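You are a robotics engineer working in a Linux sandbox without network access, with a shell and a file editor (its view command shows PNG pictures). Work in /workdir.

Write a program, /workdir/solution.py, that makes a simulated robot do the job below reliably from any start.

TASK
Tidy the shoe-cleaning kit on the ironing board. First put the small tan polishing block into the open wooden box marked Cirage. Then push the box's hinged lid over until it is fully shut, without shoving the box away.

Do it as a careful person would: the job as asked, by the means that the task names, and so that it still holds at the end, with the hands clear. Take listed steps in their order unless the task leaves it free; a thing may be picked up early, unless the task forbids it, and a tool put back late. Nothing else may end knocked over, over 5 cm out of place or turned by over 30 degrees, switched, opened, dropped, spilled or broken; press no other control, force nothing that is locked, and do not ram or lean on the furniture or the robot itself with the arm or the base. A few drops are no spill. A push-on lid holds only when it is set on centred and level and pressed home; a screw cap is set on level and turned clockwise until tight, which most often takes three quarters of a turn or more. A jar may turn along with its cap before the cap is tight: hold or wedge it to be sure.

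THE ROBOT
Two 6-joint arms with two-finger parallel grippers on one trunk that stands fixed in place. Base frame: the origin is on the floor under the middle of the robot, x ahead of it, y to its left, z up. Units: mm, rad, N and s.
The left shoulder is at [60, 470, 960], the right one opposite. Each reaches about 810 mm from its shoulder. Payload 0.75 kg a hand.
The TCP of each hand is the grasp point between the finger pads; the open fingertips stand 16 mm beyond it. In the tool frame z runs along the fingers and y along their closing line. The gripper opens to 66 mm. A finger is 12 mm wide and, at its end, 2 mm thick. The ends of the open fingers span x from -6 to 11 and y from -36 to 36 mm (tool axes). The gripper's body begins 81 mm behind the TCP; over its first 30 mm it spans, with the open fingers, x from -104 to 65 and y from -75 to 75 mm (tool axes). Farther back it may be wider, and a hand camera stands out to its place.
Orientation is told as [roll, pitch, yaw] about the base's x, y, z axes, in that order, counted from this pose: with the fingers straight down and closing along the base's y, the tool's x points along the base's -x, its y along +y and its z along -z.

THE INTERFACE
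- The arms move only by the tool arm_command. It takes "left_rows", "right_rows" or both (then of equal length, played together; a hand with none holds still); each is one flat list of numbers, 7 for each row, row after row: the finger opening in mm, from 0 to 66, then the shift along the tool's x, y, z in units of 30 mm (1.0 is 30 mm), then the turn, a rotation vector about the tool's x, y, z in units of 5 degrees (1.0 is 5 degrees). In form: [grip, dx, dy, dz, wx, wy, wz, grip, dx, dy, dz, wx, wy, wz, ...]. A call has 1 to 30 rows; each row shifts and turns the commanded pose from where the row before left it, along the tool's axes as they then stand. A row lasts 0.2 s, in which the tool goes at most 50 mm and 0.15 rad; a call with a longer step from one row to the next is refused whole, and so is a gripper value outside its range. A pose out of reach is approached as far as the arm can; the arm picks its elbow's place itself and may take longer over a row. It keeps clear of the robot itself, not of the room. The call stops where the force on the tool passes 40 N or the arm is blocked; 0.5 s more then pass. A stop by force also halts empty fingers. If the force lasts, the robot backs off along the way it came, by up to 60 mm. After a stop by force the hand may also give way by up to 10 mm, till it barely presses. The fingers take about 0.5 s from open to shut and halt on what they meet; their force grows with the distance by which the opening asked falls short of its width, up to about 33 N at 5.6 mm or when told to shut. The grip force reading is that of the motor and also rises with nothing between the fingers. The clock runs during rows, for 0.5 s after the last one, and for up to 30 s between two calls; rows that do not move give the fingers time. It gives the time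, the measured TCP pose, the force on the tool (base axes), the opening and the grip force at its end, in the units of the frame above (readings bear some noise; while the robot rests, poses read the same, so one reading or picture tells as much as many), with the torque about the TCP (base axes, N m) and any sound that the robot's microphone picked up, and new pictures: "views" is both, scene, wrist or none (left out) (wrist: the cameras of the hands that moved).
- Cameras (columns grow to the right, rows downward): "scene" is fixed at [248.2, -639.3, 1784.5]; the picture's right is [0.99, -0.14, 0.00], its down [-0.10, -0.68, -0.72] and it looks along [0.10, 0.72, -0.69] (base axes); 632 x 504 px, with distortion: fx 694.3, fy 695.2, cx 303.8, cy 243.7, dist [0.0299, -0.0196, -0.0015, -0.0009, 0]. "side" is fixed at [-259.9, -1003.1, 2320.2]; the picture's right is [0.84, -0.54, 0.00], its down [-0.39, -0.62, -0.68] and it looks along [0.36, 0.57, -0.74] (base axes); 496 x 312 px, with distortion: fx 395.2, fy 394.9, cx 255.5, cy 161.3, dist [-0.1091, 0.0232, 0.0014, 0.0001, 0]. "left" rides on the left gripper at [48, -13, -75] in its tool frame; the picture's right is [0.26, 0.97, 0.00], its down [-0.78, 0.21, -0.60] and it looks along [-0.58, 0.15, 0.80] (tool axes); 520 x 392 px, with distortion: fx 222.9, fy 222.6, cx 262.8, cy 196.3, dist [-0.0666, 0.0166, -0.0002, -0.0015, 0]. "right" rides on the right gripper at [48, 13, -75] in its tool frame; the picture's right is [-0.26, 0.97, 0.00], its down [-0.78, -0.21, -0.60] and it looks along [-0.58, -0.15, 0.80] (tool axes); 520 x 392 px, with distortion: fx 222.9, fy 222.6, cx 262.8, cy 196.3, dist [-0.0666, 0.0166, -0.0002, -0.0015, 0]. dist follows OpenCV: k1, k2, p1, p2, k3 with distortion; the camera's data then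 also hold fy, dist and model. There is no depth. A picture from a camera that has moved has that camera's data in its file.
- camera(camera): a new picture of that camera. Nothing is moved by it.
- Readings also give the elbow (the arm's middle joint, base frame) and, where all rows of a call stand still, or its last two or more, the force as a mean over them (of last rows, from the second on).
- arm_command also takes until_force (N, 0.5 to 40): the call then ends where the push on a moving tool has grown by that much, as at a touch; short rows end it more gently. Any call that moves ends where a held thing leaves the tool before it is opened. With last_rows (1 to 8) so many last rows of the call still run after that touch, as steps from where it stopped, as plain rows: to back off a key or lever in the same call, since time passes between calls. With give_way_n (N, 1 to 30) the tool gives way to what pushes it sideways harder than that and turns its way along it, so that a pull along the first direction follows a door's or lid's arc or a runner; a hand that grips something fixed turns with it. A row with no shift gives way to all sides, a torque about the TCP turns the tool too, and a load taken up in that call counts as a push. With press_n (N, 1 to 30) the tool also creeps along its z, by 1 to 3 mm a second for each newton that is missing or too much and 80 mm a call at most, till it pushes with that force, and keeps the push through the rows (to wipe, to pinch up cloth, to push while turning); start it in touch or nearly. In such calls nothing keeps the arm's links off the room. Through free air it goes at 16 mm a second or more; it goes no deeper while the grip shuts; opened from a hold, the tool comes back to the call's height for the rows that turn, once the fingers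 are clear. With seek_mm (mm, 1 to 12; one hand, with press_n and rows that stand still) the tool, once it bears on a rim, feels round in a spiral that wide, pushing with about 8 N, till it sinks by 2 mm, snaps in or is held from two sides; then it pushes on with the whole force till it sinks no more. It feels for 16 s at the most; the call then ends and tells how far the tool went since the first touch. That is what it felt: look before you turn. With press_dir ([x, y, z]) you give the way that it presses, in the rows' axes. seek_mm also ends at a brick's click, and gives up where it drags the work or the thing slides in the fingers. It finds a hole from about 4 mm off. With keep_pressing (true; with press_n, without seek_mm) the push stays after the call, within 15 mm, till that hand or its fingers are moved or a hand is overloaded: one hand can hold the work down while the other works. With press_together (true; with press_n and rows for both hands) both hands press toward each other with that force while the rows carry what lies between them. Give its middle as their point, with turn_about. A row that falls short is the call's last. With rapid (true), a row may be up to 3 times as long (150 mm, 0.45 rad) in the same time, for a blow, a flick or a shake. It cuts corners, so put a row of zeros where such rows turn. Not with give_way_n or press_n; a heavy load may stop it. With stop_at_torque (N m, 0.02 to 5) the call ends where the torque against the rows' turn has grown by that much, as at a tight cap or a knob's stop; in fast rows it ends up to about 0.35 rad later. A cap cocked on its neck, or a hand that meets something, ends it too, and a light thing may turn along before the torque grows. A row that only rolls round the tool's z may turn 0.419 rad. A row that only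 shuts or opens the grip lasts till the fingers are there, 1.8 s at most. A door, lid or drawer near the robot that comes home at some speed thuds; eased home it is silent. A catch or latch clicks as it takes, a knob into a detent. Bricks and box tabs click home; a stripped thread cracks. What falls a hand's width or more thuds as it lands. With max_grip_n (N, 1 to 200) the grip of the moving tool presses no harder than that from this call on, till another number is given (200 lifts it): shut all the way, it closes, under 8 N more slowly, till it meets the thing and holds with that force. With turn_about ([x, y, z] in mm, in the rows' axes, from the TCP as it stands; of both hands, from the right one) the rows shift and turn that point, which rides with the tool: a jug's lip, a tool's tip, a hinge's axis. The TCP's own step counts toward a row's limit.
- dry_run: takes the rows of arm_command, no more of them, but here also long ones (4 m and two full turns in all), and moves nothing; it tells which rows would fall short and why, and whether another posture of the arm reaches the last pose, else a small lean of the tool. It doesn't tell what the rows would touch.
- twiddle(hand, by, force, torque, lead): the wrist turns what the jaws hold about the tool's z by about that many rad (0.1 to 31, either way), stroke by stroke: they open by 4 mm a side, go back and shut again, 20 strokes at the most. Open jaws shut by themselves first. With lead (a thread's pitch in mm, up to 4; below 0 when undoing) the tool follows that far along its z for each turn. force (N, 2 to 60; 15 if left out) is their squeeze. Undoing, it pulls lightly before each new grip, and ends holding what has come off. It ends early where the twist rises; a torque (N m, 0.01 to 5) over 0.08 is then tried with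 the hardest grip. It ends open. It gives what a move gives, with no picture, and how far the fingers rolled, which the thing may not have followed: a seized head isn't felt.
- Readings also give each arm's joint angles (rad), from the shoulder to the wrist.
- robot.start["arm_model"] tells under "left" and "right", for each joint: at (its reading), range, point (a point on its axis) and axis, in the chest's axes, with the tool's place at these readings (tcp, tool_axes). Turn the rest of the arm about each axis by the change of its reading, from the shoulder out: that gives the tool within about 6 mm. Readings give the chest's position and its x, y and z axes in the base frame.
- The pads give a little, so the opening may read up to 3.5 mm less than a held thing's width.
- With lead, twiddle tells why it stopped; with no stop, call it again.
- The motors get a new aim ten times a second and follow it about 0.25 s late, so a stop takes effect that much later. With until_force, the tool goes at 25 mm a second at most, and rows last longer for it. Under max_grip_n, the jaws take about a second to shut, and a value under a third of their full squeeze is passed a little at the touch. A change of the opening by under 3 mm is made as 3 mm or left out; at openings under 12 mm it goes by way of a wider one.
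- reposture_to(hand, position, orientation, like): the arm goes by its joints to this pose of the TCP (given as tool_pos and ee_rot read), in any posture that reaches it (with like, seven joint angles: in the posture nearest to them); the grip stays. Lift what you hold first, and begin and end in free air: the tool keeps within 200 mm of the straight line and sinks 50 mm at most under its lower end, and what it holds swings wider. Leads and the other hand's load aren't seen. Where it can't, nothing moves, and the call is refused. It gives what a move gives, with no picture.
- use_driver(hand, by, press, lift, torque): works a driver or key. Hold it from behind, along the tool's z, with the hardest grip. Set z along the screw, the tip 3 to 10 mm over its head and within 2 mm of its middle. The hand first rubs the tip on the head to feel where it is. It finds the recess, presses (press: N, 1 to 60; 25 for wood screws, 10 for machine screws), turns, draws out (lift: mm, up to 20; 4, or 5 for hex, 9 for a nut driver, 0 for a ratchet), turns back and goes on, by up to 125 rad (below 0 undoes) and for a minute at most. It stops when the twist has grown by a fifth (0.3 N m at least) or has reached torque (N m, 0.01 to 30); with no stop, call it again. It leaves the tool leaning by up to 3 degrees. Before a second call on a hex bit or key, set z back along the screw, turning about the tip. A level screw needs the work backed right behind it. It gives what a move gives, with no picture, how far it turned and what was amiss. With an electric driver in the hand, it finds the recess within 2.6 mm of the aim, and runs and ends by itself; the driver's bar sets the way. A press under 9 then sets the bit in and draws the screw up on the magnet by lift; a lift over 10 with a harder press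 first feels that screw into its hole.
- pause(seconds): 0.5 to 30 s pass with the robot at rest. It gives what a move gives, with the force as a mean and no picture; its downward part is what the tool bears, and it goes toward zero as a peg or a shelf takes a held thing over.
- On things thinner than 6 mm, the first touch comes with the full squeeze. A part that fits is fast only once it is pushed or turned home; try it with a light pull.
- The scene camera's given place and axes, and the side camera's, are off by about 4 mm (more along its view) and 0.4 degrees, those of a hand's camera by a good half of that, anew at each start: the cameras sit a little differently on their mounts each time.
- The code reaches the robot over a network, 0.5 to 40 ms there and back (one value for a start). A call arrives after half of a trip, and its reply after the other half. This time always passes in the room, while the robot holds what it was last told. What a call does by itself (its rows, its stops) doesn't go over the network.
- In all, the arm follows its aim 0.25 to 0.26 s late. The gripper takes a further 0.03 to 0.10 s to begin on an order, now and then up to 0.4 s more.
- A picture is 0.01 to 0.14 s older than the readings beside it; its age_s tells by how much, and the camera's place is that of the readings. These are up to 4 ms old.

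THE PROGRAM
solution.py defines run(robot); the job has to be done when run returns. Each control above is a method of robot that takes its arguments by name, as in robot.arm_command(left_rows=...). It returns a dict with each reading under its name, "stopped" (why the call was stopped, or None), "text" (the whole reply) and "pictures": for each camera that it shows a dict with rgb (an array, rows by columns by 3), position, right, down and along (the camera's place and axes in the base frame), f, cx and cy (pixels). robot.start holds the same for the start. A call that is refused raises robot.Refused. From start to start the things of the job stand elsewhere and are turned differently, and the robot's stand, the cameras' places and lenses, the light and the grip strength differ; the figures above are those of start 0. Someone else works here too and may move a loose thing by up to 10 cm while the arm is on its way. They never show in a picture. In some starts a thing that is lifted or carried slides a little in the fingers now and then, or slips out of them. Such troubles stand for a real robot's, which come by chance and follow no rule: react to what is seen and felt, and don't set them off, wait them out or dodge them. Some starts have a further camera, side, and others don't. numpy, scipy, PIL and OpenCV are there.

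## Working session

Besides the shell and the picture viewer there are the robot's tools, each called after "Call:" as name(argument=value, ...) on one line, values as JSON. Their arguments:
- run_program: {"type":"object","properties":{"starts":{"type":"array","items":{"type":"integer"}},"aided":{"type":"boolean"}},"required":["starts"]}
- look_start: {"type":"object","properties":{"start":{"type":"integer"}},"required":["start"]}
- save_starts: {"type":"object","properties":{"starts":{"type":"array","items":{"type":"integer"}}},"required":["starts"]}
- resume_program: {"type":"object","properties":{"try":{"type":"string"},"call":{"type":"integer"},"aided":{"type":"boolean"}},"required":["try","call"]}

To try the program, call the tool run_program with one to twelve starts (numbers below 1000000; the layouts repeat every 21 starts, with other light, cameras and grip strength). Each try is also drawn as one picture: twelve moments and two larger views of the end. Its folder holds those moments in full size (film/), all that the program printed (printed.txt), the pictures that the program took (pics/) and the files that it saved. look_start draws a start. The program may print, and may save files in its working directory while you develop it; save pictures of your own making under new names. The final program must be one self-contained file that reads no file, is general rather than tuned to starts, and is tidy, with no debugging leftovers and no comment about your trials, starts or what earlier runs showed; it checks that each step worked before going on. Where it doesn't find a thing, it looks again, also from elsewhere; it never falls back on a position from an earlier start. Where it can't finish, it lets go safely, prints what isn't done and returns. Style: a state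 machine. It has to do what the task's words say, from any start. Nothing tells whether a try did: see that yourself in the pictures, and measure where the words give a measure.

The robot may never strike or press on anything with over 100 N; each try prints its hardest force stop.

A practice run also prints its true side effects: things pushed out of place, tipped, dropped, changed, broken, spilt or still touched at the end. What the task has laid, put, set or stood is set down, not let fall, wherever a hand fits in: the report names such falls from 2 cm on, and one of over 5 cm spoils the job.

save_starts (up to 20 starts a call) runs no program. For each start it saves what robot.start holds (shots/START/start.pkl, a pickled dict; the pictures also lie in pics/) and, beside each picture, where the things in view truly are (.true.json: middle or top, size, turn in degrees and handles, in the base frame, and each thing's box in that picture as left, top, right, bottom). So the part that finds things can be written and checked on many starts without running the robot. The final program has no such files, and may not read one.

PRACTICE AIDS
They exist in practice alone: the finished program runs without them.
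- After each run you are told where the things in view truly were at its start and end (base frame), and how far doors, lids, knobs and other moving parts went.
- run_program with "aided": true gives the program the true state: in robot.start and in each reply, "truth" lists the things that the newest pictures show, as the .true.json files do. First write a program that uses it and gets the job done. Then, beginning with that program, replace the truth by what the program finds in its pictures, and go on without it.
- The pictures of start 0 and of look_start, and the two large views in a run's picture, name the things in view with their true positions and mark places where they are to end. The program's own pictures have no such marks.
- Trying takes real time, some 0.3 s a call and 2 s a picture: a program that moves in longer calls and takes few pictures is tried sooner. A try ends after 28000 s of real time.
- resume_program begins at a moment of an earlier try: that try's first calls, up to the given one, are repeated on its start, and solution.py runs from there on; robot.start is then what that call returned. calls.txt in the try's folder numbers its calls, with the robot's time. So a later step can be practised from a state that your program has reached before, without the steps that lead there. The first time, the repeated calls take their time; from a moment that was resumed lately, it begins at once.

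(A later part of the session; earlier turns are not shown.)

```bash
cd /workdir; cat dev/src/b_see.py
```

```text
# ---------------------------------------------------------------------------- pictures


def ramp(value, zero, one):
    return np.clip((value - zero) / (one - zero), 0, 1)


class WhiteBalance:
    """One camera's white: the commonest bright colour so far, which is that of the wall and the board."""

    def __init__(self):
        self.tints = np.linspace(-0.3, 0.3, 61)
        self.counts = np.zeros((61, 61))

    def update(self, light, red, yellow):
        bright = (light > min(4.95, np.percentile(light, 85))) & (light < 5.5)
        self.counts += np.histogram2d(red[bright], yellow[bright], 61, [(-0.305, 0.305)] * 2)[0]
        plausible = np.exp(-0.5 * np.add.outer((self.tints - 0.05) ** 2, (self.tints - 0.08) ** 2) / 0.12 ** 2)
        peak = np.unravel_index((cv2.GaussianBlur(self.counts, (0, 0), 1.5) * plausible).argmax(), self.counts.shape)
        return np.clip(np.percentile(light, 92), 5.05, 5.4), *self.tints[list(peak)]


class Picture:
    """A picture freed of lens distortion, split into colour layers, with the robot masked out.

    pose is the camera's best known pose. Each row of doubt is a nudge of pivot by which it may be off.
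    """

    BORDER = 20

    def __init__(self, data, pose, pivot, doubt, robot_spheres, balance):
        self.pose, self.pivot, self.doubt = pose, pivot, np.asarray(doubt, float)
        rgb = np.asarray(data["rgb"], np.float32)
        lens = np.array([[data["f"], 0, data["cx"]], [0, data.get("fy", data["f"]), data["cy"]], [0, 0, 1]])
        self.focal, self.centre = np.diag(lens)[:2], lens[:2, 2] + self.BORDER
        self.size = (rgb.shape[1] + 2 * self.BORDER, rgb.shape[0] + 2 * self.BORDER)
        ideal = lens.copy()
        ideal[:2, 2] = self.centre
        maps = cv2.initUndistortRectifyMap(lens, np.array(data.get("dist", np.zeros(5)), float), None, ideal,
                                           self.size, cv2.CV_32FC1)
        self.seen = cv2.remap(np.ones(rgb.shape[:2], np.float32), *maps, cv2.INTER_NEAREST)
        self.seen *= self._free_of(robot_spheres)
        self.layers = self._colour_layers(cv2.remap(rgb, *maps, cv2.INTER_LINEAR, None, cv2.BORDER_REPLICATE), balance)

    def _free_of(self, spheres):
        columns, rows = np.meshgrid(np.arange(1, self.size[0], 3), np.arange(1, self.size[1], 3))
        rays = self.rays(np.stack([columns, rows], axis=-1)).astype(np.float32)
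        offsets = spheres[:, :3] - self.pose[:3, 3]
        tangents = np.sum(offsets ** 2, axis=1) - spheres[:, 3] ** 2
        outside = tangents > 100
        hit = np.any(rays @ offsets[outside].T.astype(np.float32) > np.sqrt(tangents[outside]), axis=-1)
        return cv2.resize(np.float32(~hit), self.size, interpolation=cv2.INTER_NEAREST)

    def _colour_layers(self, rgb, balance):
        logs = np.log(cv2.GaussianBlur(rgb, (0, 0), 0.8) + 6)
        light, red, yellow = logs.mean(axis=2), logs[..., 0] - logs[..., 1], logs[..., 1] - logs[..., 2]
        white = balance.update(light[self.seen > 0], red[self.seen > 0], yellow[self.seen > 0])
        light, red, yellow = light - white[0], red - white[1], yellow - white[2]
        shade = np.clip(-light, 0, 1.5)
        tan = (ramp(yellow - 0.12 * shade, 0.04, 0.2) * ramp(yellow - 0.8 * red, -0.06, 0.04)
               * ramp(red, -0.1, -0.03) * ramp(light, -2.4, -1.9))
        green = ramp(red, -0.04, -0.16) * ramp(light, -2.2, -1.7)
        pale = ramp(light, -1.0, -0.4) * ramp(red, 0.45, 0.25) * (1 - green)
        return {name: np.float32(layer) for name, layer in
                (("light", light), ("tan", tan), ("green", green), ("pale", pale))}

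    def nudged_pose(self, amounts):
        return nudged(self.pivot, amounts @ self.doubt) @ inverse(self.pivot) @ self.pose

    def rays(self, pixels):
        flat = (pixels - self.centre) / self.focal
        return unit(np.concatenate([flat, np.ones_like(flat[..., :1])], axis=-1)) @ self.pose[:3, :3].T

    def project(self, points, pose=None):
        """Pixels of points; what lies behind the camera lands far outside the picture."""
        pose = self.pose if pose is None else pose
        local = (points - pose[:3, 3]) @ pose[:3, :3]
        return local[..., :2] / np.maximum(local[..., 2:], 0.01) * self.focal + self.centre

    def read(self, layer, pixels):
        """A layer's values at pixels (n x m x 2), zero outside the picture."""
        pixels = np.float32(np.clip(pixels, -9, 9999))
        return np.vstack([cv2.remap(layer, part, None, cv2.INTER_LINEAR)
                          for part in np.array_split(pixels, 1 + len(pixels) // 30000)])

    def silhouette(self, parts, pose=None):
        """Where these (body, pose) pairs lie in the picture."""
        pose = self.pose if pose is None else pose
        mask = np.zeros(self.size[::-1], np.uint8)
        for body, body_pose in parts:
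            for hull in body.hulls:
                points = apply(body_pose, hull)
                points = points[(points - pose[:3, 3]) @ pose[:3, 2] > 5]
                if len(points) > 2:
                    corners = cv2.convexHull(np.int32(self.project(points, pose) * 4))
                    cv2.fillConvexPoly(mask, corners, 1, shift=2)
        return mask


# ---------------------------------------------------------------------------- fitting shapes to pictures


def along(edges, step):
    """Points along edges, their ends left out, and the edges' directions at them."""
    points, directions = [], []
    for start, end in edges:
        count = max(1, round(np.linalg.norm(end - start) / step))
        points.append(start + (np.arange(count)[:, None] + 0.5) / count * (end - start))
        directions.append(np.tile(unit(end - start), (count, 1)))
    return np.vstack(points), np.vstack(directions)


class Body:
    """A rigid shape of one colour: its outer cuboids, what blocks the view, and the edges to look for."""

    def __init__(self, colour, outer, step, solids=None, edges=None):
        self.colour, self.solids = colour, solids or outer
        self.hulls = [np.vstack([cuboid.corners(), along(cuboid.edges(), 4 * step)[0]]) for cuboid in outer]
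        self.points, self.directions = along(edges or [edge for cuboid in outer for edge in cuboid.edges()], step)


def hidden(points, eye, parts):
    """Which points one of the (body, pose) pairs hides from the eye."""
    blocked = np.zeros(len(points), bool)
    for body, pose in parts:
        for solid in body.solids:
            back = inverse(pose @ solid.pose)
            start = apply(back, [eye])
            way = apply(back, points) - start
            way[np.abs(way) < 1e-6] = 1e-6
            near, far = (-(solid.half - 0.3) - start) / way, (solid.half - 0.3 - start) / way
            enter, leave = np.minimum(near, far).max(axis=1), np.maximum(near, far).min(axis=1)
            blocked |= (enter < leave) & (enter < 1) & (leave > 0)
    return blocked


def edge_points(parts):
    return np.vstack([apply(pose, body.points) for body, pose in parts])


def contours(picture, pose, parts, others):
    """The parts' edge points that stand out against what is behind them.

    Gives their indices, the outward normals in the picture, and the layer in which each shows:
    its own colour, or only the light where a thing of the same colour is behind it.
    """
    points, eye = edge_points(parts), pose[:3, 3]
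    directions = np.vstack([body.directions @ part_pose[:3, :3].T for body, part_pose in parts])
    layers = np.concatenate([[body.colour] * len(body.points) for body, _ in parts]).astype(object)
    pixels = picture.project(points, pose)
    sight = unit(points - eye)
    aside = unit(np.cross(directions, sight))
    left, right = (hidden(points + 3 * sight + side * aside, eye, parts + others) for side in (1, -1))
    outward = aside * np.where(left, -1, 1)[:, None]
    for colour in set(layers):
        alike = [part for part in parts + others if part[0].colour == colour]
        layers[(layers == colour) & hidden(points + 3 * (points + 2 * outward - eye), eye, alike)] = "light"
    tangents = unit(picture.project(points + directions, pose) - pixels)
    normals = tangents[:, ::-1] * (1, -1)
    normals *= np.sign(np.sum(normals * (picture.project(points + outward, pose) - pixels), axis=1, keepdims=True))
    index = np.flatnonzero((left != right) & (picture.read(picture.seen, pixels[:, None])[:, 0] > 0.99))
    return index, normals[index], layers[index]


def match_edges(picture, pixels, normals, layers, blur):
    """How far along its normal each contour point finds an edge, and how surely."""
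    reach = int(2.5 * blur) + 2
    steps = np.arange(-reach, reach + 1)
    across = pixels[:, None] + steps[:, None] * normals[:, None]
    tangents = normals[:, None, ::-1] * (1, -1)
    strength = np.zeros(across.shape[:2])
    for name in set(layers):
        profile = sum(picture.read(picture.layers[name], across + shift * tangents) for shift in (-1.5, 0, 1.5)) / 3
        slope = np.gradient(profile, axis=1)[layers == name]
        strength[layers == name] = (0.5 * np.tanh(np.abs(slope) / 0.2) ** 2 if name == "light"
                                    else (np.minimum(slope, 0) / 0.15) ** 2)
    votes = strength * (picture.read(picture.seen, across) > 0.99) * np.exp(-0.5 * (steps / blur) ** 2)
    total = votes.sum(axis=1)
    return votes @ steps / (total + 1e-6), total / (total + 0.3)


COLOUR_BLEED = 0.6      # pixels by which an outline may seem to lie too far in or out
Fit = namedtuple("Fit", "values nudges support length")


def fit(pictures, parts_at, guess, spread, others=(), blurs=(6, 6, 4, 4, 3, 2, 2, 1.5, 1.2, 1.2)):
    """Moves a shape, and each camera within its doubt, till the shape's edges lie on those in the pictures.

    parts_at(values) gives (body, pose) pairs; spread tells how far each value may leave the guess.
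    The result holds the values, each camera's nudge (in rows of its doubt), and in each picture how many edge points
    are in view (length) and how many of them found an edge (support).
    """
    count, others = len(guess), list(others)
    change = np.zeros(count + 7 * len(pictures))
    for blur in blurs:
        values, cameras = guess + change[:count] * spread, change[count:].reshape(-1, 7)
        parts = parts_at(values)
        points = edge_points(parts)
        varied = [edge_points(parts_at(values + 0.01 * step)) for step in np.diag(spread)]
        normal, right = np.eye(len(change)), -change
        support, length = np.zeros((2, len(pictures)))
        for number, picture in enumerate(pictures):
            nudge, bleed = cameras[number, :6], cameras[number, 6] * COLOUR_BLEED
            pose = picture.nudged_pose(nudge)
            index, normals, layers = contours(picture, pose, parts, others)
            if len(index) < 3:
                continue
            pixels, outline = picture.project(points[index], pose), layers != "light"
            offsets, trust = match_edges(picture, pixels + bleed * outline[:, None] * normals, normals, layers, blur)
            gaps = np.linalg.norm(np.diff(pixels, axis=0), axis=1)
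            weight = np.minimum(np.minimum(np.r_[gaps, 4], np.r_[4, gaps]), 4) / 4
            moved = [picture.project(other[index], pose) for other in varied]
            moved += [picture.project(points[index], picture.nudged_pose(nudge + step)) for step in 0.01 * np.eye(6)]
            jacobian = np.zeros((len(change), len(index)))
            jacobian[np.r_[:count, count + 7 * number + np.arange(7)]] = np.vstack([
                np.sum((np.array(moved) - pixels) * normals, axis=-1) / 0.01, outline * COLOUR_BLEED])
            weighted = jacobian * trust * weight / (1.5 * blur) ** 2
            normal, right = normal + weighted @ jacobian.T, right + weighted @ offsets
            support[number], length[number] = trust[outline] @ weight[outline], weight[outline].sum()
        change = change + np.linalg.solve(normal, right)
    global LAST; LAST=change[count:].reshape(-1, 7)[:,6]*COLOUR_BLEED
    return Fit(guess + change[:count] * spread, change[count:].reshape(-1, 7)[:, :6], support, length)
```

```bash
cd /workdir; cat dev/src/c_find.py
```

```text
# ---------------------------------------------------------------------------- finding the things

BEVEL = 0.6             # rounded edges make the box look this much smaller
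BOX_LOOK = Body("tan", [BOX_BODY], 6, [part.grown(-BEVEL) for part in BOX_WALLS + [BOX_FLOOR]],
                BOX_BODY.grown(-BEVEL).edges() + Cuboid(BOX_INSIDE.pose, BOX_INSIDE.half + BEVEL * np.array([1, 1, -1])).edges())
LID_LOOK = Body("tan", [LID, LID_TAB], 6)
BLOCK_LOOK = Body("tan", [Cuboid.between((-39, -24.5, -7), (39, 24.5, 13))], 4)
BOARD_LOOK = Body("pale", [BOARD], 12, edges=[
    (np.array([-190.0, -650, z]), np.array([-190.0, -50, z])) for z in (0, -30)] + [
    (np.array([-145.0, 0, z]), np.array([145.0, 0, z])) for z in (0, -30)])
CABINET_LOOK = Body("green", [Cuboid.between((CABINET_FRONT, -900, CABINET_LOW), (300, CABINET_END, 560))], 12, edges=[
    (np.array([CABINET_FRONT, CABINET_END, CABINET_LOW]), np.array(end, float))
    for end in ((CABINET_FRONT, -800, CABINET_LOW), (CABINET_FRONT, CABINET_END, 540), (280, CABINET_END, CABINET_LOW))])


def room_parts(room):
    return [(BOARD_LOOK, standing(room)), (CABINET_LOOK, standing(room))]


def box_parts(box, lid):
    return [(BOX_LOOK, standing(box)), (LID_LOOK, standing(box) @ lid_frame(lid))]


def evidence(picture, colour, others=()):
    """For each pixel: above zero where it has the colour, below where not, zero where nothing is known."""
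    return (2 * picture.layers[colour] - 1) * picture.seen * (1 - picture.silhouette(others))


def probe(pictures, colour, points, poses, others=()):
    """For each pose, the sum of the evidence at these points."""
    total = np.zeros(len(poses))
    for picture in pictures:
        layer = cv2.GaussianBlur(evidence(picture, colour, others), (0, 0), 2)
        for first in range(0, len(poses), 10000):
            pixels = picture.project(apply(poses[first:first + 10000], points))
            total[first:first + 10000] += picture.read(layer, pixels).sum(axis=1)
    return total


def coverage(pictures, candidates, others=(), poses=None):
    """For each list of parts, the tan area less the other area within its silhouettes, in square mm."""
    total = np.zeros(len(candidates))
    for number, picture in enumerate(pictures):
        pose = picture.pose if poses is None else poses[number]
        layer = evidence(picture, "tan", others)
        for index, parts in enumerate(candidates):
            depth = max(np.linalg.norm(parts[0][1][:3, 3] - pose[:3, 3]), 60)
            total[index] += layer[picture.silhouette(parts, pose) > 0].sum() * depth ** 2 / picture.focal.prod()
    return total


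def distinct(places, scores, count, gap, turned):
    """The best places that differ from each other by a gap or a turn."""
    kept = []
    for place in places[np.argsort(-scores)]:
        if all(np.linalg.norm(place[:2] - other[:2]) > gap or np.cos(place[2] - other[2]) < np.cos(turned)
               for other in kept):
            kept.append(place)
            if len(kept) == count:
                break
    return kept


def agreement(result):
    return result.support.sum() / max(result.length.sum(), 1)


def find_room(pictures):
    """Searches for the board's near edge and end, and the cabinet's lower edge, end and knobs; then fits them."""
    lengthwise, crosswise = np.arange(-600, -30, 45), np.arange(-160, 0, 25)
    below, beside = np.arange(-600, 140, 60), np.arange(CABINET_LOW + 20, 560, 25)
    probes = [("pale", 1, np.vstack([grid([-172], lengthwise, [0]), grid(crosswise, [-20, -60], [0])])),
              ("pale", -1, np.vstack([grid([-225], lengthwise, [-15]), grid(crosswise, [45, 85], [-10])])),
              ("green", 1, np.vstack([grid([CABINET_FRONT], below, [CABINET_LOW + 25]),
                                      grid([CABINET_FRONT], [CABINET_END - 25], beside)])),
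              ("green", -1, np.vstack([grid([CABINET_FRONT], below, [CABINET_LOW - 20]),
                                       grid([CABINET_FRONT], [CABINET_END + 25], beside)])),
              ("tan", 2, KNOBS)]

    def best_of(places, count):
        poses = standing(places)
        scores = sum(weight * probe(pictures, colour, points, poses) for colour, weight, points in probes)
        return distinct(places, scores, count, 50, rad(4))

    coarse = best_of(grid(np.arange(150, 750, 20), np.arange(-500, 650, 25), rad(np.arange(-90, 91, 4))), 12)
    around = grid(np.arange(-18, 19, 6), np.arange(-24, 25, 6), rad(np.arange(-3, 3.1, 1)))
    place, = best_of(np.vstack([place + around for place in coarse]), 1)
    return fit(pictures, room_parts, place, (6, 6, 0.02), blurs=(5, 4, 3, 2, 2))


def board_places(room, inset, step, turns):
    """Places all over the board, in the base frame."""
    places = grid(np.arange(inset - 190, 191 - inset, step), np.arange(-inset, -750, -step), turns)
    return np.c_[apply(standing(room), places * (1, 1, 0))[:, :2], places[:, 2]]


def find_box(pictures, room, lid):
    """Searches the board for the box with its lid at about this angle."""
    others = room_parts(room)[1:]
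    places = board_places(room, 40, 14, rad(np.arange(0, 360, 10)))
    points = np.vstack([grid((-75, 0, 75), (-48, 48), (15, 88)),
                        apply(lid_frame(lid), grid((-75, 0, 75), (-108, -60), [4]))])
    places = places[np.argsort(-probe(pictures, "tan", points, standing(places), others))[:600]]
    scores = coverage(pictures, [box_parts(place, lid) for place in places], others)
    fits = [fit(pictures, lambda values: box_parts(values[:3], values[3]), np.r_[place, lid], (15, 15, 0.2, 0.05), others)
            for place in distinct(places, scores, 6, 30, rad(25))]
    return max(fits, key=lambda result: 2 * result.support.sum() - result.length.sum())


def lying_block(place, posture):
    """The block's pose on the board; posture turns it onto one of its faces."""
    return standing(place) @ frame(posture, (0, 0, np.abs(posture[2]) @ BLOCK_HALF))


def find_block(pictures, room, others, posture):
    """Searches the board for the block in this posture; others are the parts that may hide it."""
    places = board_places(room, 5, 8, rad(np.arange(0, 360, 15)))
    points = apply(lying_block(np.zeros(3), posture), grid((-30, 0, 30), (-16, 16), [4])) - (0, 0, BOARD_TOP)
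    places = places[np.argsort(-probe(pictures, "tan", points, standing(places), others))[:400]]

    def parts_at(place):
        return [(BLOCK_LOOK, lying_block(place, posture))]

    scores = coverage(pictures, [parts_at(place) for place in places], others)
    fits = [fit(pictures, parts_at, place, (10, 10, 0.3), others, blurs=(4, 3, 3, 2, 2, 1.5, 1.2))
            for place in distinct(places, scores, 5, 25, rad(25))]
    return max(fits, key=lambda result: 2 * result.support.sum() - result.length.sum())
```

```bash
cd /workdir; cat dev/src/d_kin.py dev/src/e_plan.py
```

```text
# ---------------------------------------------------------------------------- the arm's model

FINGER_TIP = 16.0       # how far the fingertips stand beyond the TCP
GRIP_OPEN = 66.0


def hand_spheres(opening, camera_y):
    """Spheres (x, y, z, radius) that fill the gripper, in the tool frame; the two tips come first."""
    finger = [(1, 1, 13, 3)] + [(x * side + 1, y, z, r) for side in (-1, 1) for x, y, z, r in (
        (3.5, 1, 13.5, 2.5), (5, 3, 5, 4), (7, 6, -5, 5), (9, 9, -17, 7), (12, 13, -31, 10),
        (14, 15, -46, 11), (9, 16, -62, 11))]
    spheres = [(x, side * (y + opening / 2), z, r) for x, y, z, r in finger for side in (-1, 1)]
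    spheres += [(x, y, -82, 11) for x in (-8, 8) for y in np.linspace(-65, 65, 9)]
    spheres += [(x, y, -92, 11) for x in (-26, 21) for y in (-30, -10, 10, 30)]
    spheres += [(-18, 0, -110, 23), (2, 0, -112, 21), (-52, 0, -121, 15)]
    spheres += [(x, y, z, 17) for x, z in ((-99, -111), (-78, -120)) for y in (-9, 9)]
    spheres += [(54, camera_y, -80, 12), (38, camera_y, -82, 6)]
    return np.array(spheres, float)


class ArmModel:
    """Kinematics of one arm and the spheres that stand for its links."""

    def __init__(self, start, side):
        model = start["arm_model"][side]
        self.side = side
        self.joints = [i for i, axis in enumerate(model["axis"]) if np.any(axis)]
        chest = frame(np.array(start["chest axes"]).T, start["chest position"])
        self.rest = np.array(model["at"])[self.joints]
        self.limits = np.array(model["range"])[self.joints] + (0.13, -0.13)
        self.points = apply(chest, np.array(model["point"])[self.joints])
        self.axes = unit(np.array(model["axis"])[self.joints] @ chest[:3, :3].T)
        self.rest_tool = chest @ frame(Rotation.from_matrix(np.array(model["tool_axes"]).T).as_matrix(), model["tcp"])
        self.crosses = np.array([np.cross(np.eye(3), axis) for axis in self.axes])
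        self.shoulder, elbow, wrist = self.points[[1, 2, 4]]
        self.upper, self.fore = np.linalg.norm(elbow - self.shoulder), np.linalg.norm(wrist - elbow)
        self.hand_length = np.linalg.norm(self.rest_tool[:3, 3] - wrist)
        self.camera = apply(inverse(self.rest_tool), [start["pictures"][side]["position"]])[0]
        self.link_spheres = self._link_spheres()

    def _link_spheres(self):
        """(link, centre at rest, radius) for the upper arm, the forearm and the wrist."""
        shoulder, elbow, wrist = self.points[[1, 2, 4]]
        back, along = unit(elbow - wrist), self.rest_tool[:3, 2]
        outward = unit(-back + along * (back @ along))
        spheres = [(1, shoulder + part * (elbow - shoulder), 45) for part in (0.3, 0.55, 0.8)]
        for side in (-1, 1):
            spheres += [(2, wrist + reach * back + side * wide * self.axes[2], radius) for reach, wide, radius in (
                (110, 8, 20), (140, 8, 17), (170, 8, 17), (200, 8, 17), (230, 16, 22), (265, 32, 26), (300, 32, 30))]
            spheres += [(3, wrist + reach * back + side * 19 * self.axes[4], 23) for reach in (3, 28, 53, 78)]
            spheres += [(4, wrist + reach * along + side * 20 * self.axes[4], 18) for reach in (28, 54)]
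        spheres += [(4, wrist + 50 * along + 18 * outward, 24)]
        return spheres

    def body(self, opening, held=None):
        """(links, centres at rest, radii) of all spheres, the hand's first; held is the block's pose in the hand."""
        hand = hand_spheres(opening, self.camera[1])
        if held is not None:
            hand = np.vstack([hand, np.c_[apply(held, BLOCK_SPHERES[:, :3]), BLOCK_SPHERES[:, 3]]])
        links, centres, radii = zip(*self.link_spheres)
        return (np.r_[np.full(len(hand), 5), links], np.vstack([apply(self.rest_tool, hand[:, :3]), centres]),
                np.r_[hand[:, 3], radii])

    def links(self, q):
        """How each link has moved from its rest pose: n x 6 x 4 x 4 for n postures."""
        change = (np.atleast_2d(q) - self.rest)[..., None, None]
        turns = np.eye(3) + np.sin(change) * self.crosses + (1 - np.cos(change)) * (self.crosses @ self.crosses)
        moves = frame(turns, self.points - (turns @ self.points[..., None])[..., 0])
        for joint in range(1, 6):
            moves[:, joint] = moves[:, joint - 1] @ moves[:, joint]
        return moves

    def tool(self, q):
        poses = self.links(q)[:, 5] @ self.rest_tool
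        return poses if np.ndim(q) == 2 else poses[0]

    def hinges(self, links):
        """Each joint's axis and a point on it."""
        turns = links[..., :3, :3]
        return (turns @ self.axes[..., None])[..., 0], (turns @ self.points[..., None])[..., 0] + links[..., :3, 3]

    def jacobian(self, q):
        """For each joint, the nudge of the tool per radian."""
        axes, points = self.hinges(self.links(q)[0])
        return np.c_[np.cross(axes, self.tool(q)[:3, 3] - points), axes]

    def solve(self, poses):
        """Postures (elbow up, wrist bent as at rest) for tool poses, and how far each is out of range."""
        def angle_about(axis, start, end):
            dot = lambda a, b: np.sum(a * b, axis=-1)
            return np.arctan2(dot(axis, np.cross(start, end)), dot(start, end) - dot(axis, start) * dot(axis, end))

        def align(joint, at_rest, wanted):
            moved = self.links(q)[:, joint, :3, :3]
            q[:, joint] += angle_about(moved @ self.axes[joint], moved @ at_rest, wanted)

        q = np.tile(self.rest, (len(poses), 1))
        wrist = poses[:, :3, 3] - self.hand_length * poses[:, :3, 2] - self.shoulder
        span = np.linalg.norm(wrist, axis=1, keepdims=True)
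        cosine = (span ** 2 + self.upper ** 2 - self.fore ** 2) / (2 * span * self.upper)
        line = wrist / span
        elbow = self.upper * (np.clip(cosine, -1, 1) * line
                              + np.sqrt(np.clip(1 - cosine ** 2, 0, 1)) * unit((0, 0, 1) - line * line[:, 2:]))
        align(0, self.points[4] - self.shoulder, wrist)
        align(1, self.points[2] - self.shoulder, elbow)
        align(2, self.points[4] - self.points[2], wrist - elbow)
        align(3, self.rest_tool[:3, 2], poses[:, :3, 2])
        align(4, self.rest_tool[:3, 2], poses[:, :3, 2])
        align(5, self.rest_tool[:3, 0], poses[:, :3, 0])
        q[:, [3, 5]] = (q[:, [3, 5]] + np.pi) % (2 * np.pi) - np.pi
        low, high = self.bounds()
        return q, np.abs(q - np.clip(q, low, high)).sum(axis=1) + 10 * np.maximum(cosine[:, 0] - 1, 0)

    def bounds(self):
        """Joint ranges that keep the elbow and the wrist bent, away from their singular postures."""
        low, high = self.limits.T.copy()
        low[2] = max(low[2], 0.45)
        low[4] = 0.3
        low[3], high[3] = -2.2, 2.2
        return low, high


BLOCK_SPHERES = np.array([(x, y, z, 7) for x in np.linspace(-33, 33, 5) for y in (-18, 0, 18) for z in (-9, 9)
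                          if abs(x) > 30 or y], float)


# ---------------------------------------------------------------------------- paths

JOINT_SWEEP = np.array([450.0, 450, 380, 130, 200, 90])     # mm that the hand travels per radian
DOWN = np.diag([-1.0, 1, -1])                               # the tool's axes with the fingers straight down
UNREACHED = 1e4

Obstacle = namedtuple("Obstacle", "cuboid margin")


def travel(q):
    """The length of each step of a path (or of many paths), in mm."""
    return np.linalg.norm(np.diff(q, axis=-2) * JOINT_SWEEP, axis=-1)


def resampled(path, count):
    done = np.r_[0, np.cumsum(travel(path) + 1e-9)]
    return np.array([np.interp(np.linspace(0, done[-1], count), done, joint) for joint in path.T]).T


def pinch(gap):
    """The cost of a gap, given in margins: it grows steeply as the gap closes."""
    return np.exp(1 - np.maximum(gap, 0)) * (1 - np.minimum(gap, 0))


class Space:
    """One arm, with its hand in a given state, among obstacles."""

    def __init__(self, model, obstacles, opening, held=None):
        self.model, self.obstacles = model, obstacles
        self.links, self.rest, self.radii = model.body(opening, held)

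    def centres(self, q):
        moves = self.model.links(q)
        centres = np.empty((len(moves), len(self.rest), 3))
        for link in set(self.links):
            centres[:, self.links == link] = apply(moves[:, link], self.rest[self.links == link])
        return centres

    def gaps(self, centres):
        """Each sphere's gap to each obstacle, in that obstacle's margins."""
        return np.array([(cuboid.distances(centres) - self.radii) / margin for cuboid, margin in self.obstacles])

    def crowding(self, q):
        parts = np.array_split(q, 1 + len(q) // 300)
        return np.concatenate([pinch(self.gaps(self.centres(part))).sum(axis=(0, 2)) for part in parts])

    def rate(self, poses):
        """Postures for tool poses, and their costs: crowding, and nearness to the joints' limits."""
        q, excess = self.model.solve(poses)
        cost = UNREACHED * (1 + excess)
        low, high = self.model.bounds()
        reached = excess == 0
        if reached.any():
            slack = np.minimum(q - low, high - q)[reached]
            cost[reached] = np.minimum(self.crowding(q[reached]), UNREACHED / 2) + 3 * np.exp(-slack / 0.1).sum(axis=1)
        return q, cost

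    def slack(self, path):
        """The path's least gap in margins; a sphere that starts or ends closer is measured against that."""
        gaps = self.gaps(self.centres(resampled(path, 3 + int(travel(path).sum() / 4))))
        return (gaps + np.maximum(1 - np.minimum(gaps[:, :1], gaps[:, -1:]), 0)).min()

    def _path_cost(self, path):
        """Length weighted by crowding, with a term that keeps the path even and smooth, and its gradient."""
        centres = self.centres(path)
        gaps = self.gaps(centres)
        crowding, push = 1 + pinch(gaps).sum(axis=(0, 2)), np.zeros_like(centres)
        for (cuboid, margin), gap in zip(self.obstacles, gaps):
            if gap.min() < 8:
                push -= cuboid.ways_out(centres) * np.exp(1 - np.maximum(gap, 0))[..., None] / margin
        axes, points = self.model.hinges(self.model.links(path))
        carried = np.float64(self.links >= np.arange(6)[:, None])
        torques = np.sum(axes * (carried @ np.cross(centres, push) - np.cross(points, carried @ push)), axis=-1)

        steps = np.diff(path, axis=0) * JOINT_SWEEP
        lengths, bends = np.sqrt(np.sum(steps ** 2, axis=1) + 0.01), np.diff(steps, axis=0)
        means, stiffness = (crowding[1:] + crowding[:-1]) / 2, 0.05 * len(path)
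        by_step = steps * (means / lengths)[:, None] - 2 * stiffness * np.diff(np.pad(bends, ((1, 1), (0, 0))), axis=0)
        gradient = (torques * np.convolve(lengths, (0.5, 0.5))[:, None]
                    - np.diff(np.pad(by_step, ((1, 1), (0, 0))), axis=0) * JOINT_SWEEP)
        return means @ lengths + stiffness * np.sum(bends ** 2), gradient

    def optimised(self, path):
        path = resampled(path, int(np.clip(travel(path).sum() / 14, 5, 40)))

        def cost(inner):
            path[1:-1] = inner.reshape(-1, 6) / JOINT_SWEEP
            value, gradient = self._path_cost(path)
            return value, (gradient[1:-1] / JOINT_SWEEP).ravel()

        low, high = self.model.bounds()
        low, high = np.minimum(low, path.min(axis=0)) * JOINT_SWEEP, np.maximum(high, path.max(axis=0)) * JOINT_SWEEP
        result = minimize(cost, (path[1:-1] * JOINT_SWEEP).ravel(), jac=True, method="L-BFGS-B",
                          bounds=list(zip(low, high)) * (len(path) - 2), options={"maxiter": 120, "ftol": 1e-5})
        cost(result.x)
        return path

    def route(self, start, goal, rng):
        """A path that keeps the margins, or most of them; None if there is none."""
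        best, best_slack = None, 0.55
        for guess in self._guesses(start, goal, rng):
            path = self.optimised(guess)
            slack = self.slack(path)
            if slack > 0.9:
                return path
            if slack > best_slack:
                best, best_slack = path, slack
        return best

    def _guesses(self, start, goal, rng):
        """Paths by way of two postures between, the least crowded first."""
        count = 120
        ends = np.array([start, goal])
        between = start + np.array([[1 / 3], [2 / 3]]) * (goal - start)
        if travel(ends)[0] < 150:
            yield ends
        for size in (70, 70, 120, 120, 180):
            offsets = rng.normal(0, size, (count, 2, 6)) + rng.normal(0, size, (count, 1, 6))
            ways = np.clip(between + offsets * rng.random((count, 1, 1)) / JOINT_SWEEP, *self.model.bounds())
            paths = np.array([resampled(np.array([start, *way, goal]), 18) for way in ways])
            crowding = 1 + self.crowding(paths.reshape(-1, 6)).reshape(count, -1)
            yield paths[np.argmin(crowding.mean(axis=1) * travel(paths).sum(axis=1))]


def evolve(cost, low, high, rng, count=1500, rounds=9):
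    """The cheapest sample found between the bounds, and its cost."""
    low, high = np.array(low, float), np.array(high, float)
    samples = rng.uniform(low, high, (count, len(low)))
    for step in 0.13 * 0.72 ** np.arange(rounds):
        parents = samples[np.argsort(cost(samples))[:20]]
        children = np.repeat(parents, 14, axis=0)
        children += rng.normal(0, step, children.shape) * (high - low) * (rng.random(children.shape) < 0.6)
        samples = np.vstack([parents, np.clip(children, low, high)])
    costs = cost(samples)
    return samples[costs.argmin()], costs.min()
```

```bash
cd /workdir; cat dev/src/f_poses.py; cat dev/lib.py; cat dev/base.py; cat dev/build.py; cat dev/t_plan.py
```

```text
# ---------------------------------------------------------------------------- key poses

BOX_MARGIN, BLOCK_MARGIN, BOARD_MARGIN, FURNITURE_MARGIN = 5.0, 3.0, 4.0, 14.0
GRASP_DEPTH = 23.0      # how far the fingertips reach below the block's top

Choice = namedtuple("Choice", "q cost")


class Scene:
    """Where the things are, as far as is known: places are (x, y, yaw), block is a pose or None."""

    def __init__(self, room, box, lid, block):
        self.room, self.box, self.lid, self.block = room, box, lid, block

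    def obstacles(self, lid=True, block=True, hollow=False, wary=1.0):
        room, box = standing(self.room), standing(self.box)
        found = [Obstacle(part.at(room), FURNITURE_MARGIN * wary ** 0.5) for part in FURNITURE]
        found += [Obstacle(part.at(room), BOARD_MARGIN * wary) for part in (BOARD, IRON_REST)]
        found += [Obstacle(ROBOT_TABLE, FURNITURE_MARGIN)]
        found += [Obstacle(part.at(box), BOX_MARGIN * wary) for part in (BOX_WALLS if hollow else [BOX_BODY])]
        if lid:
            found += [Obstacle(part.at(box @ lid_frame(self.lid)), BOX_MARGIN * wary) for part in (LID, LID_TAB)]
        if block and self.block is not None:
            found += [Obstacle(Cuboid(self.block, BLOCK_HALF), BLOCK_MARGIN * wary)]
        return found


def leaning(samples):
    """Rotations for rows of (yaw, lean about x, lean about y)."""
    return turn(samples[:, 1:2] * X + samples[:, 2:3] * Y) @ turn(samples[:, :1] * Z)


def height_of(rotations):
    """How far the block's middle lies over its lowest point."""
    return np.abs(rotations[..., 2, :]) @ BLOCK_HALF


def grips(block):
    """The ways to take the block from above: the tool's axes in the block's frame, and the free length."""
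    up = block[2, :3].round() if np.abs(block[2, :3]).max() > 0.9 else Z
    for closing in (X, Y, Z):
        if not closing @ up and closing @ BLOCK_HALF < 28:
            for side in (-1, 1):
                axes = np.array([np.cross(side * closing, -up), side * closing, -up]).T
                yield axes, np.abs(axes[:, 0]) @ BLOCK_HALF


def held_poses(axes, samples):
    """The block's poses in the hand for rows of (shift along the block, pitch of the hand)."""
    top = np.abs(axes[:, 2]) @ BLOCK_HALF
    tips = samples[:, :1] * axes[:, 0] + (GRASP_DEPTH - top - 6 * np.abs(np.sin(samples[:, 1:2]))) * axes[:, 2]
    return inverse(frame(axes @ turn(samples[:, 1:2] * Y), tips) @ shifted(z=-FINGER_TIP))


class Placing:
    """Rates ways to lay the block into the box.

    A sample is (x, y, yaw, lean x, lean y) of the block in the box's frame, the gap under it,
    and the shift and lean (x, y, lean x, lean y) of the hand where it enters over the rim.
    """

    LOW = np.array([-45, -25, -0.6, -0.6, -0.6, 1, -35, -30, -0.8, -0.8])
    HIGH = np.array([45, 25, 0.6, 0.6, 0.6, 25, 35, 30, 0.8, 0.8])
    STAGES = np.array([0, 0.3, 0.55, 0.8, 1])[:, None, None]

    def __init__(self, model, scene, facing):
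        self.model, self.box, self.facing = model, standing(scene.box), facing
        self.space = Space(model, scene.obstacles(block=False, hollow=True), GRIP_OPEN)
        self.around = [obstacle for obstacle in self.space.obstacles if obstacle.margin == BOX_MARGIN]

    def poses(self, samples, held):
        """The tool's poses at the box's floor and over its rim, and how far the block's middle falls."""
        pointing = held[..., :3, :3]
        upright = np.round(np.swapaxes(pointing, -1, -2) @ DOWN) if False else None
        lying = leaning(samples[:, 2:5] + self.facing * X) @ DOWN @ squared(pointing)
        fall = height_of(lying) + samples[:, 5] - height_of(squared(lying))
        low = frame(lying, np.c_[samples[:, :2], BOX_WALL + height_of(lying) + samples[:, 5]])
        over = turn(samples[:, 8:9] * X + samples[:, 9:10] * Y) @ lying
        high = frame(over, np.c_[samples[:, :2] + samples[:, 6:8], BOX_HEIGHT + 14 + height_of(over)])
        return self.box @ low @ inverse(held), self.box @ high @ inverse(held), fall

    def rate(self, samples, held):
        low, high, fall = self.poses(samples, held)
        (q_low, cost_low), (q_high, cost_high) = self.space.rate(low), self.space.rate(high)
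        cost = cost_low + 0.4 * cost_high + (fall / 6) ** 2 + np.maximum(fall - 15, 0) * 4
        good = np.flatnonzero(cost < 1000)
        cost[cost >= 1000] += 1000
        if len(good):
            q = (q_low[good] + self.STAGES * (q_high - q_low)[good]).reshape(-1, 6)
            blocks = self.model.tool(q) @ np.tile(np.broadcast_to(held, low.shape)[good], (len(self.STAGES), 1, 1))
            centres = apply(blocks, BLOCK_SPHERES[:, :3])
            crowding = sum(pinch((cuboid.distances(centres) - BLOCK_SPHERES[:, 3]) / margin).sum(axis=1)
                           for cuboid, margin in self.around)
            crowding[len(good):-len(good)] += self.space.crowding(q[len(good):-len(good)])
            cost[good] += 0.4 * np.minimum(crowding.reshape(-1, len(good)).sum(axis=0), 1000)
            cost[good] += np.linalg.norm((q_high - q_low)[good] * JOINT_SWEEP, axis=1) / 100
        return q_low, q_high, cost


def squared(rotations):
    """The nearest rotations by whole quarter turns."""
    return QUARTER_TURNS[np.argmax(np.einsum("...ij,kij->...k", rotations, QUARTER_TURNS), axis=-1)]


QUARTER_TURNS = np.round(Rotation.create_group("O").as_matrix())
FACINGS = (np.pi / 2, -np.pi / 2)


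def choose_grasp(model, scene, rng):
    """The block's pose in the hand that serves best both to take it and to lay it into the box, and its cost."""
    space = Space(model, scene.obstacles(block=False), GRIP_OPEN)
    options = list(grips(scene.block))
    found = []
    for facing in FACINGS:
        placing = Placing(model, scene, facing)

        def rate(samples):
            helds = np.array([held_poses(axes, samples[:, :2] * (length, 1)) for axes, length in options])
            q, costs = (np.array(part) for part in zip(*[space.rate(scene.block @ inverse(held)) for held in helds]))
            _, q_high, place_cost = placing.rate(samples[:, 2:], helds[0])
            costs = costs + np.linalg.norm((q - q_high) * JOINT_SWEEP, axis=-1) / 150
            return helds[costs.argmin(axis=0), np.arange(len(samples))], (
                costs.min(axis=0) + place_cost + 8 * samples[:, 0] ** 2 + 3 * samples[:, 1] ** 2)

        sample, cost = evolve(lambda samples: rate(samples)[1], np.r_[-0.45, -0.6, Placing.LOW],
                              np.r_[0.45, 0.6, Placing.HIGH], rng)
        found.append((rate(sample[None])[0][0], cost, sample, facing))
    return min(found, key=lambda choice: choice[1])


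def choose_placing(model, scene, held, rng):
    """Postures at the box's floor and over its rim for the block as it is held, and their cost."""
    found = []
    for facing in FACINGS:
        placing = Placing(model, scene, facing)
        sample, cost = evolve(lambda samples: placing.rate(samples, held)[2], Placing.LOW, Placing.HIGH, rng)
        q_low, q_high, _ = placing.rate(sample[None], held)
        found.append((q_low[0], q_high[0], cost, sample, placing.poses(sample[None], held)[2][0]))
    return min(found, key=lambda choice: choice[2])
import pickle,sys,time
from build import source
exec(source(globals().get('FILES','abcd'))); exec(open('/workdir/dev/truth.py').read())
from common import load
from mont import montage
np.set_printoptions(precision=1,suppress=True,linewidth=200)
DOWN=np.diag([-1.,1,-1])
def tool_of(d,side): return frame(Rotation.from_euler('xyz',d[side+'_ee_rot']).as_matrix()@DOWN,d[side+'_tool_pos'])
def cam_of(p): return frame(np.array([p['right'],p['down'],p['along']]).T,p['position'])
def show(pic,data,pose,parts,S=1,col=(0,255,0),others=()):
    lens=np.array([[data['f'],0,data['cx']],[0,data['fy'],data['cy']],[0,0,1]]); ideal=lens.copy(); ideal[:2,2]=pic.centre
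    maps=cv2.initUndistortRectifyMap(lens,np.array(data['dist'],float),None,ideal,pic.size,cv2.CV_32FC1)
    im=cv2.remap(data['rgb'],*maps,cv2.INTER_LINEAR); im[...,2][pic.seen==0]=np.maximum(im[...,2][pic.seen==0],90)
    im=cv2.resize(im,None,fx=S,fy=S,interpolation=cv2.INTER_CUBIC)
    ix,nn,ly=contours(pic,pose,parts,list(others)); P=edge_points(parts)[ix]
    for (u,v),l in zip((pic.project(P,pose)+.5)*S-.5,ly):
        cv2.circle(im,(int(u*4),int(v*4)),4,(0,255,255) if l=='light' else col,-1,cv2.LINE_AA,2)
    return im
def robot_spheres(st,d):
    out=[]
    for side in ('left','right'):
        m=ArmModel(st,side); links,cen,r=m.body(d[side+'_grip_width']); L=m.links(np.array(d[side+'_joint angles'])[m.joints])[0,links]
        out.append(np.c_[(L[:,:3,:3]@cen[...,None])[...,0]+L[:,:3,3],r+12])
    return np.vstack(out)
def fixed_pics(st,d,names):
    sp=robot_spheres(st,d)
    return [Picture(d['pictures'][n],cam_of(d['pictures'][n]),cam_of(d['pictures'][n]),np.diag([4,4,4,.005,.005,.005]),sp,WhiteBalance()) for n in names if n in d['pictures']]
def wrap(a,p=2*np.pi): return (a+p/2)%p-p/2

def hand_pic(st,d,side,sig=(.012,.012,.012,.045,.035,.05),dq=np.zeros(6),bal=None):
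    m=ArmModel(st,side); q=np.array(d[side+'_joint angles'])[m.joints]; tool=m.tool(q+dq); ax,pt=m.hinges(m.links(q+dq)); J=np.c_[np.cross(ax[0],tool[:3,3]-pt[0]),ax[0]]
    h=hand_spheres(d[side+'_grip_width'],m.camera[1])[:30]; sp=np.c_[apply(tool,h[:,:3]),h[:,3]+3]
    return Picture(d['pictures'][side],tool@inverse(m.tool(q))@cam_of(d['pictures'][side]),tool,J*np.array(sig)[:,None],sp,bal or WhiteBalance())
import numpy as np, pickle, time
from scipy.spatial.transform import Rotation as Rot
DOWN=np.diag([-1.,1,-1])
def rv(v): return Rot.from_rotvec(v).as_matrix()
def lg(R): return Rot.from_matrix(R).as_rotvec()
def unit(v): v=np.asarray(v,float); return v/np.linalg.norm(v)
def frame(z,y):
    z=unit(z); y=unit(np.asarray(y,float)-z*np.dot(y,z)); return np.c_[np.cross(y,z),y,z]
LOG=[]
class Arm:
    def __init__(s,robot,side):
        s.r=robot; s.side=side; s.take(robot.start); s.cp,s.cR=s.p.copy(),s.R.copy(); s.grip=66
    def take(s,d):
        s.d=d; s.p=np.array(d[s.side+'_tool_pos']); s.R=Rot.from_euler('xyz',d[s.side+'_ee_rot']).as_matrix()@DOWN
    def rows(s,p,R,step=40,turn=0.12):
        n=max(1,int(np.ceil(max(np.linalg.norm(p-s.cp)/step,np.linalg.norm(lg(s.cR.T@R))/turn))))
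        w=lg(s.cR.T@R)/n; dp=(p-s.cp)/n; out=[]
        for i in range(n):
            out.append([s.grip,*(s.cR.T@dp/30),*(np.degrees(w)/5)]); s.cp=s.cp+dp; s.cR=s.cR@rv(w)
        return out
    def send(s,rows,tag='',**kw):
        for i in range(0,len(rows),30):
            d=s.r.arm_command(**{s.side+'_rows':[float(x) for r in rows[i:i+30] for x in r]},**(kw if i+30>=len(rows) else {}))
            s.take(d)
            if d['stopped']: break
        print(tag,'t',d['t'],'cmd',s.cp.round(1),'err',(s.p-s.cp).round(1),'rot',np.degrees(lg(s.R@s.cR.T)).round(1),'F',d[s.side+'_force'],'w',d[s.side+'_grip_width'],d[s.side+'_grip_force'],'q',d[s.side+'_joint angles'],d['stopped'])
        LOG.append((tag,s.cp.copy(),s.cR.copy(),d))
        return d
    def go(s,p,R=None,tag='',step=40,turn=0.12,still=0,**kw):
        rows=s.rows(np.asarray(p,float),s.cR if R is None else R,step,turn)+[[s.grip,0,0,0,0,0,0]]*still
        return s.send(rows,tag,**kw)
def save(): pickle.dump(LOG,open('log.pkl','wb'))
import glob
def source(files=None):
    return ''.join(open(f).read() for f in sorted(glob.glob('/workdir/dev/src/*.py')) if files is None or f.split('/')[-1][0] in files)
if __name__=='__main__':
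    open('/workdir/solution.py','w').write(source())
FILES='abcdef'
exec(open('lib.py').read())
np.set_printoptions(precision=2,suppress=True,linewidth=200)
rng=np.random.default_rng(0)
def mins(space,q):
    g=space.gaps(space.centres(np.atleast_2d(q))).min(axis=(1,2))*[m for _,m in space.obstacles]
    return 'furn %.0f box %.1f'%(g[:5].min(),g[8:].min())
for s in eval(sys.argv[1]):
    st,th=load(s); scene=Scene(true_room(list(th.values())),true_place(th['shoe polish box']),LID_OPEN,lying_block(true_place(th['felt polishing block']),np.eye(3)))
    t=time.time(); res=[]
    for side in ('left','right'):
        m=ArmModel(st,side)
        if np.linalg.norm(scene.box[:2]-m.shoulder[:2])<780: res.append((m,)+choose_grasp(m,scene,rng))
    m,held,cost,sample,facing=min(res,key=lambda r:r[2]); t1=time.time()
    ql,qh,c2,sm,fall=choose_placing(m,scene,held,rng); t2=time.time()
    sp=Space(m,scene.obstacles(block=False,hollow=True),50,held); path=sp.route(qh,ql,rng); t3=time.time()
    qg=m.solve((scene.block@inverse(held))[None])[0][0]
    sp2=Space(m,scene.obstacles(block=False),50,held); p2=sp2.route(qg,qh,rng); t4=time.time()
    print(s,m.side,'d %.0f'%np.linalg.norm(scene.box[:2]-m.shoulder[:2]),[round(r[2],1) for r in res],'u,phi',sample[:2],'c2 %.1f fall %.1f'%(c2,fall),'| low',mins(sp,ql),'| high',mins(sp,qh),'| path',path is not None and mins(sp,resampled(path,50)),'| carry',p2 is not None and (mins(sp2,resampled(p2,100)),int(travel(p2).sum())),'t %.1f %.1f %.1f %.1f'%(t1-t,t2-t1,t3-t2,t4-t3),flush=True)
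```

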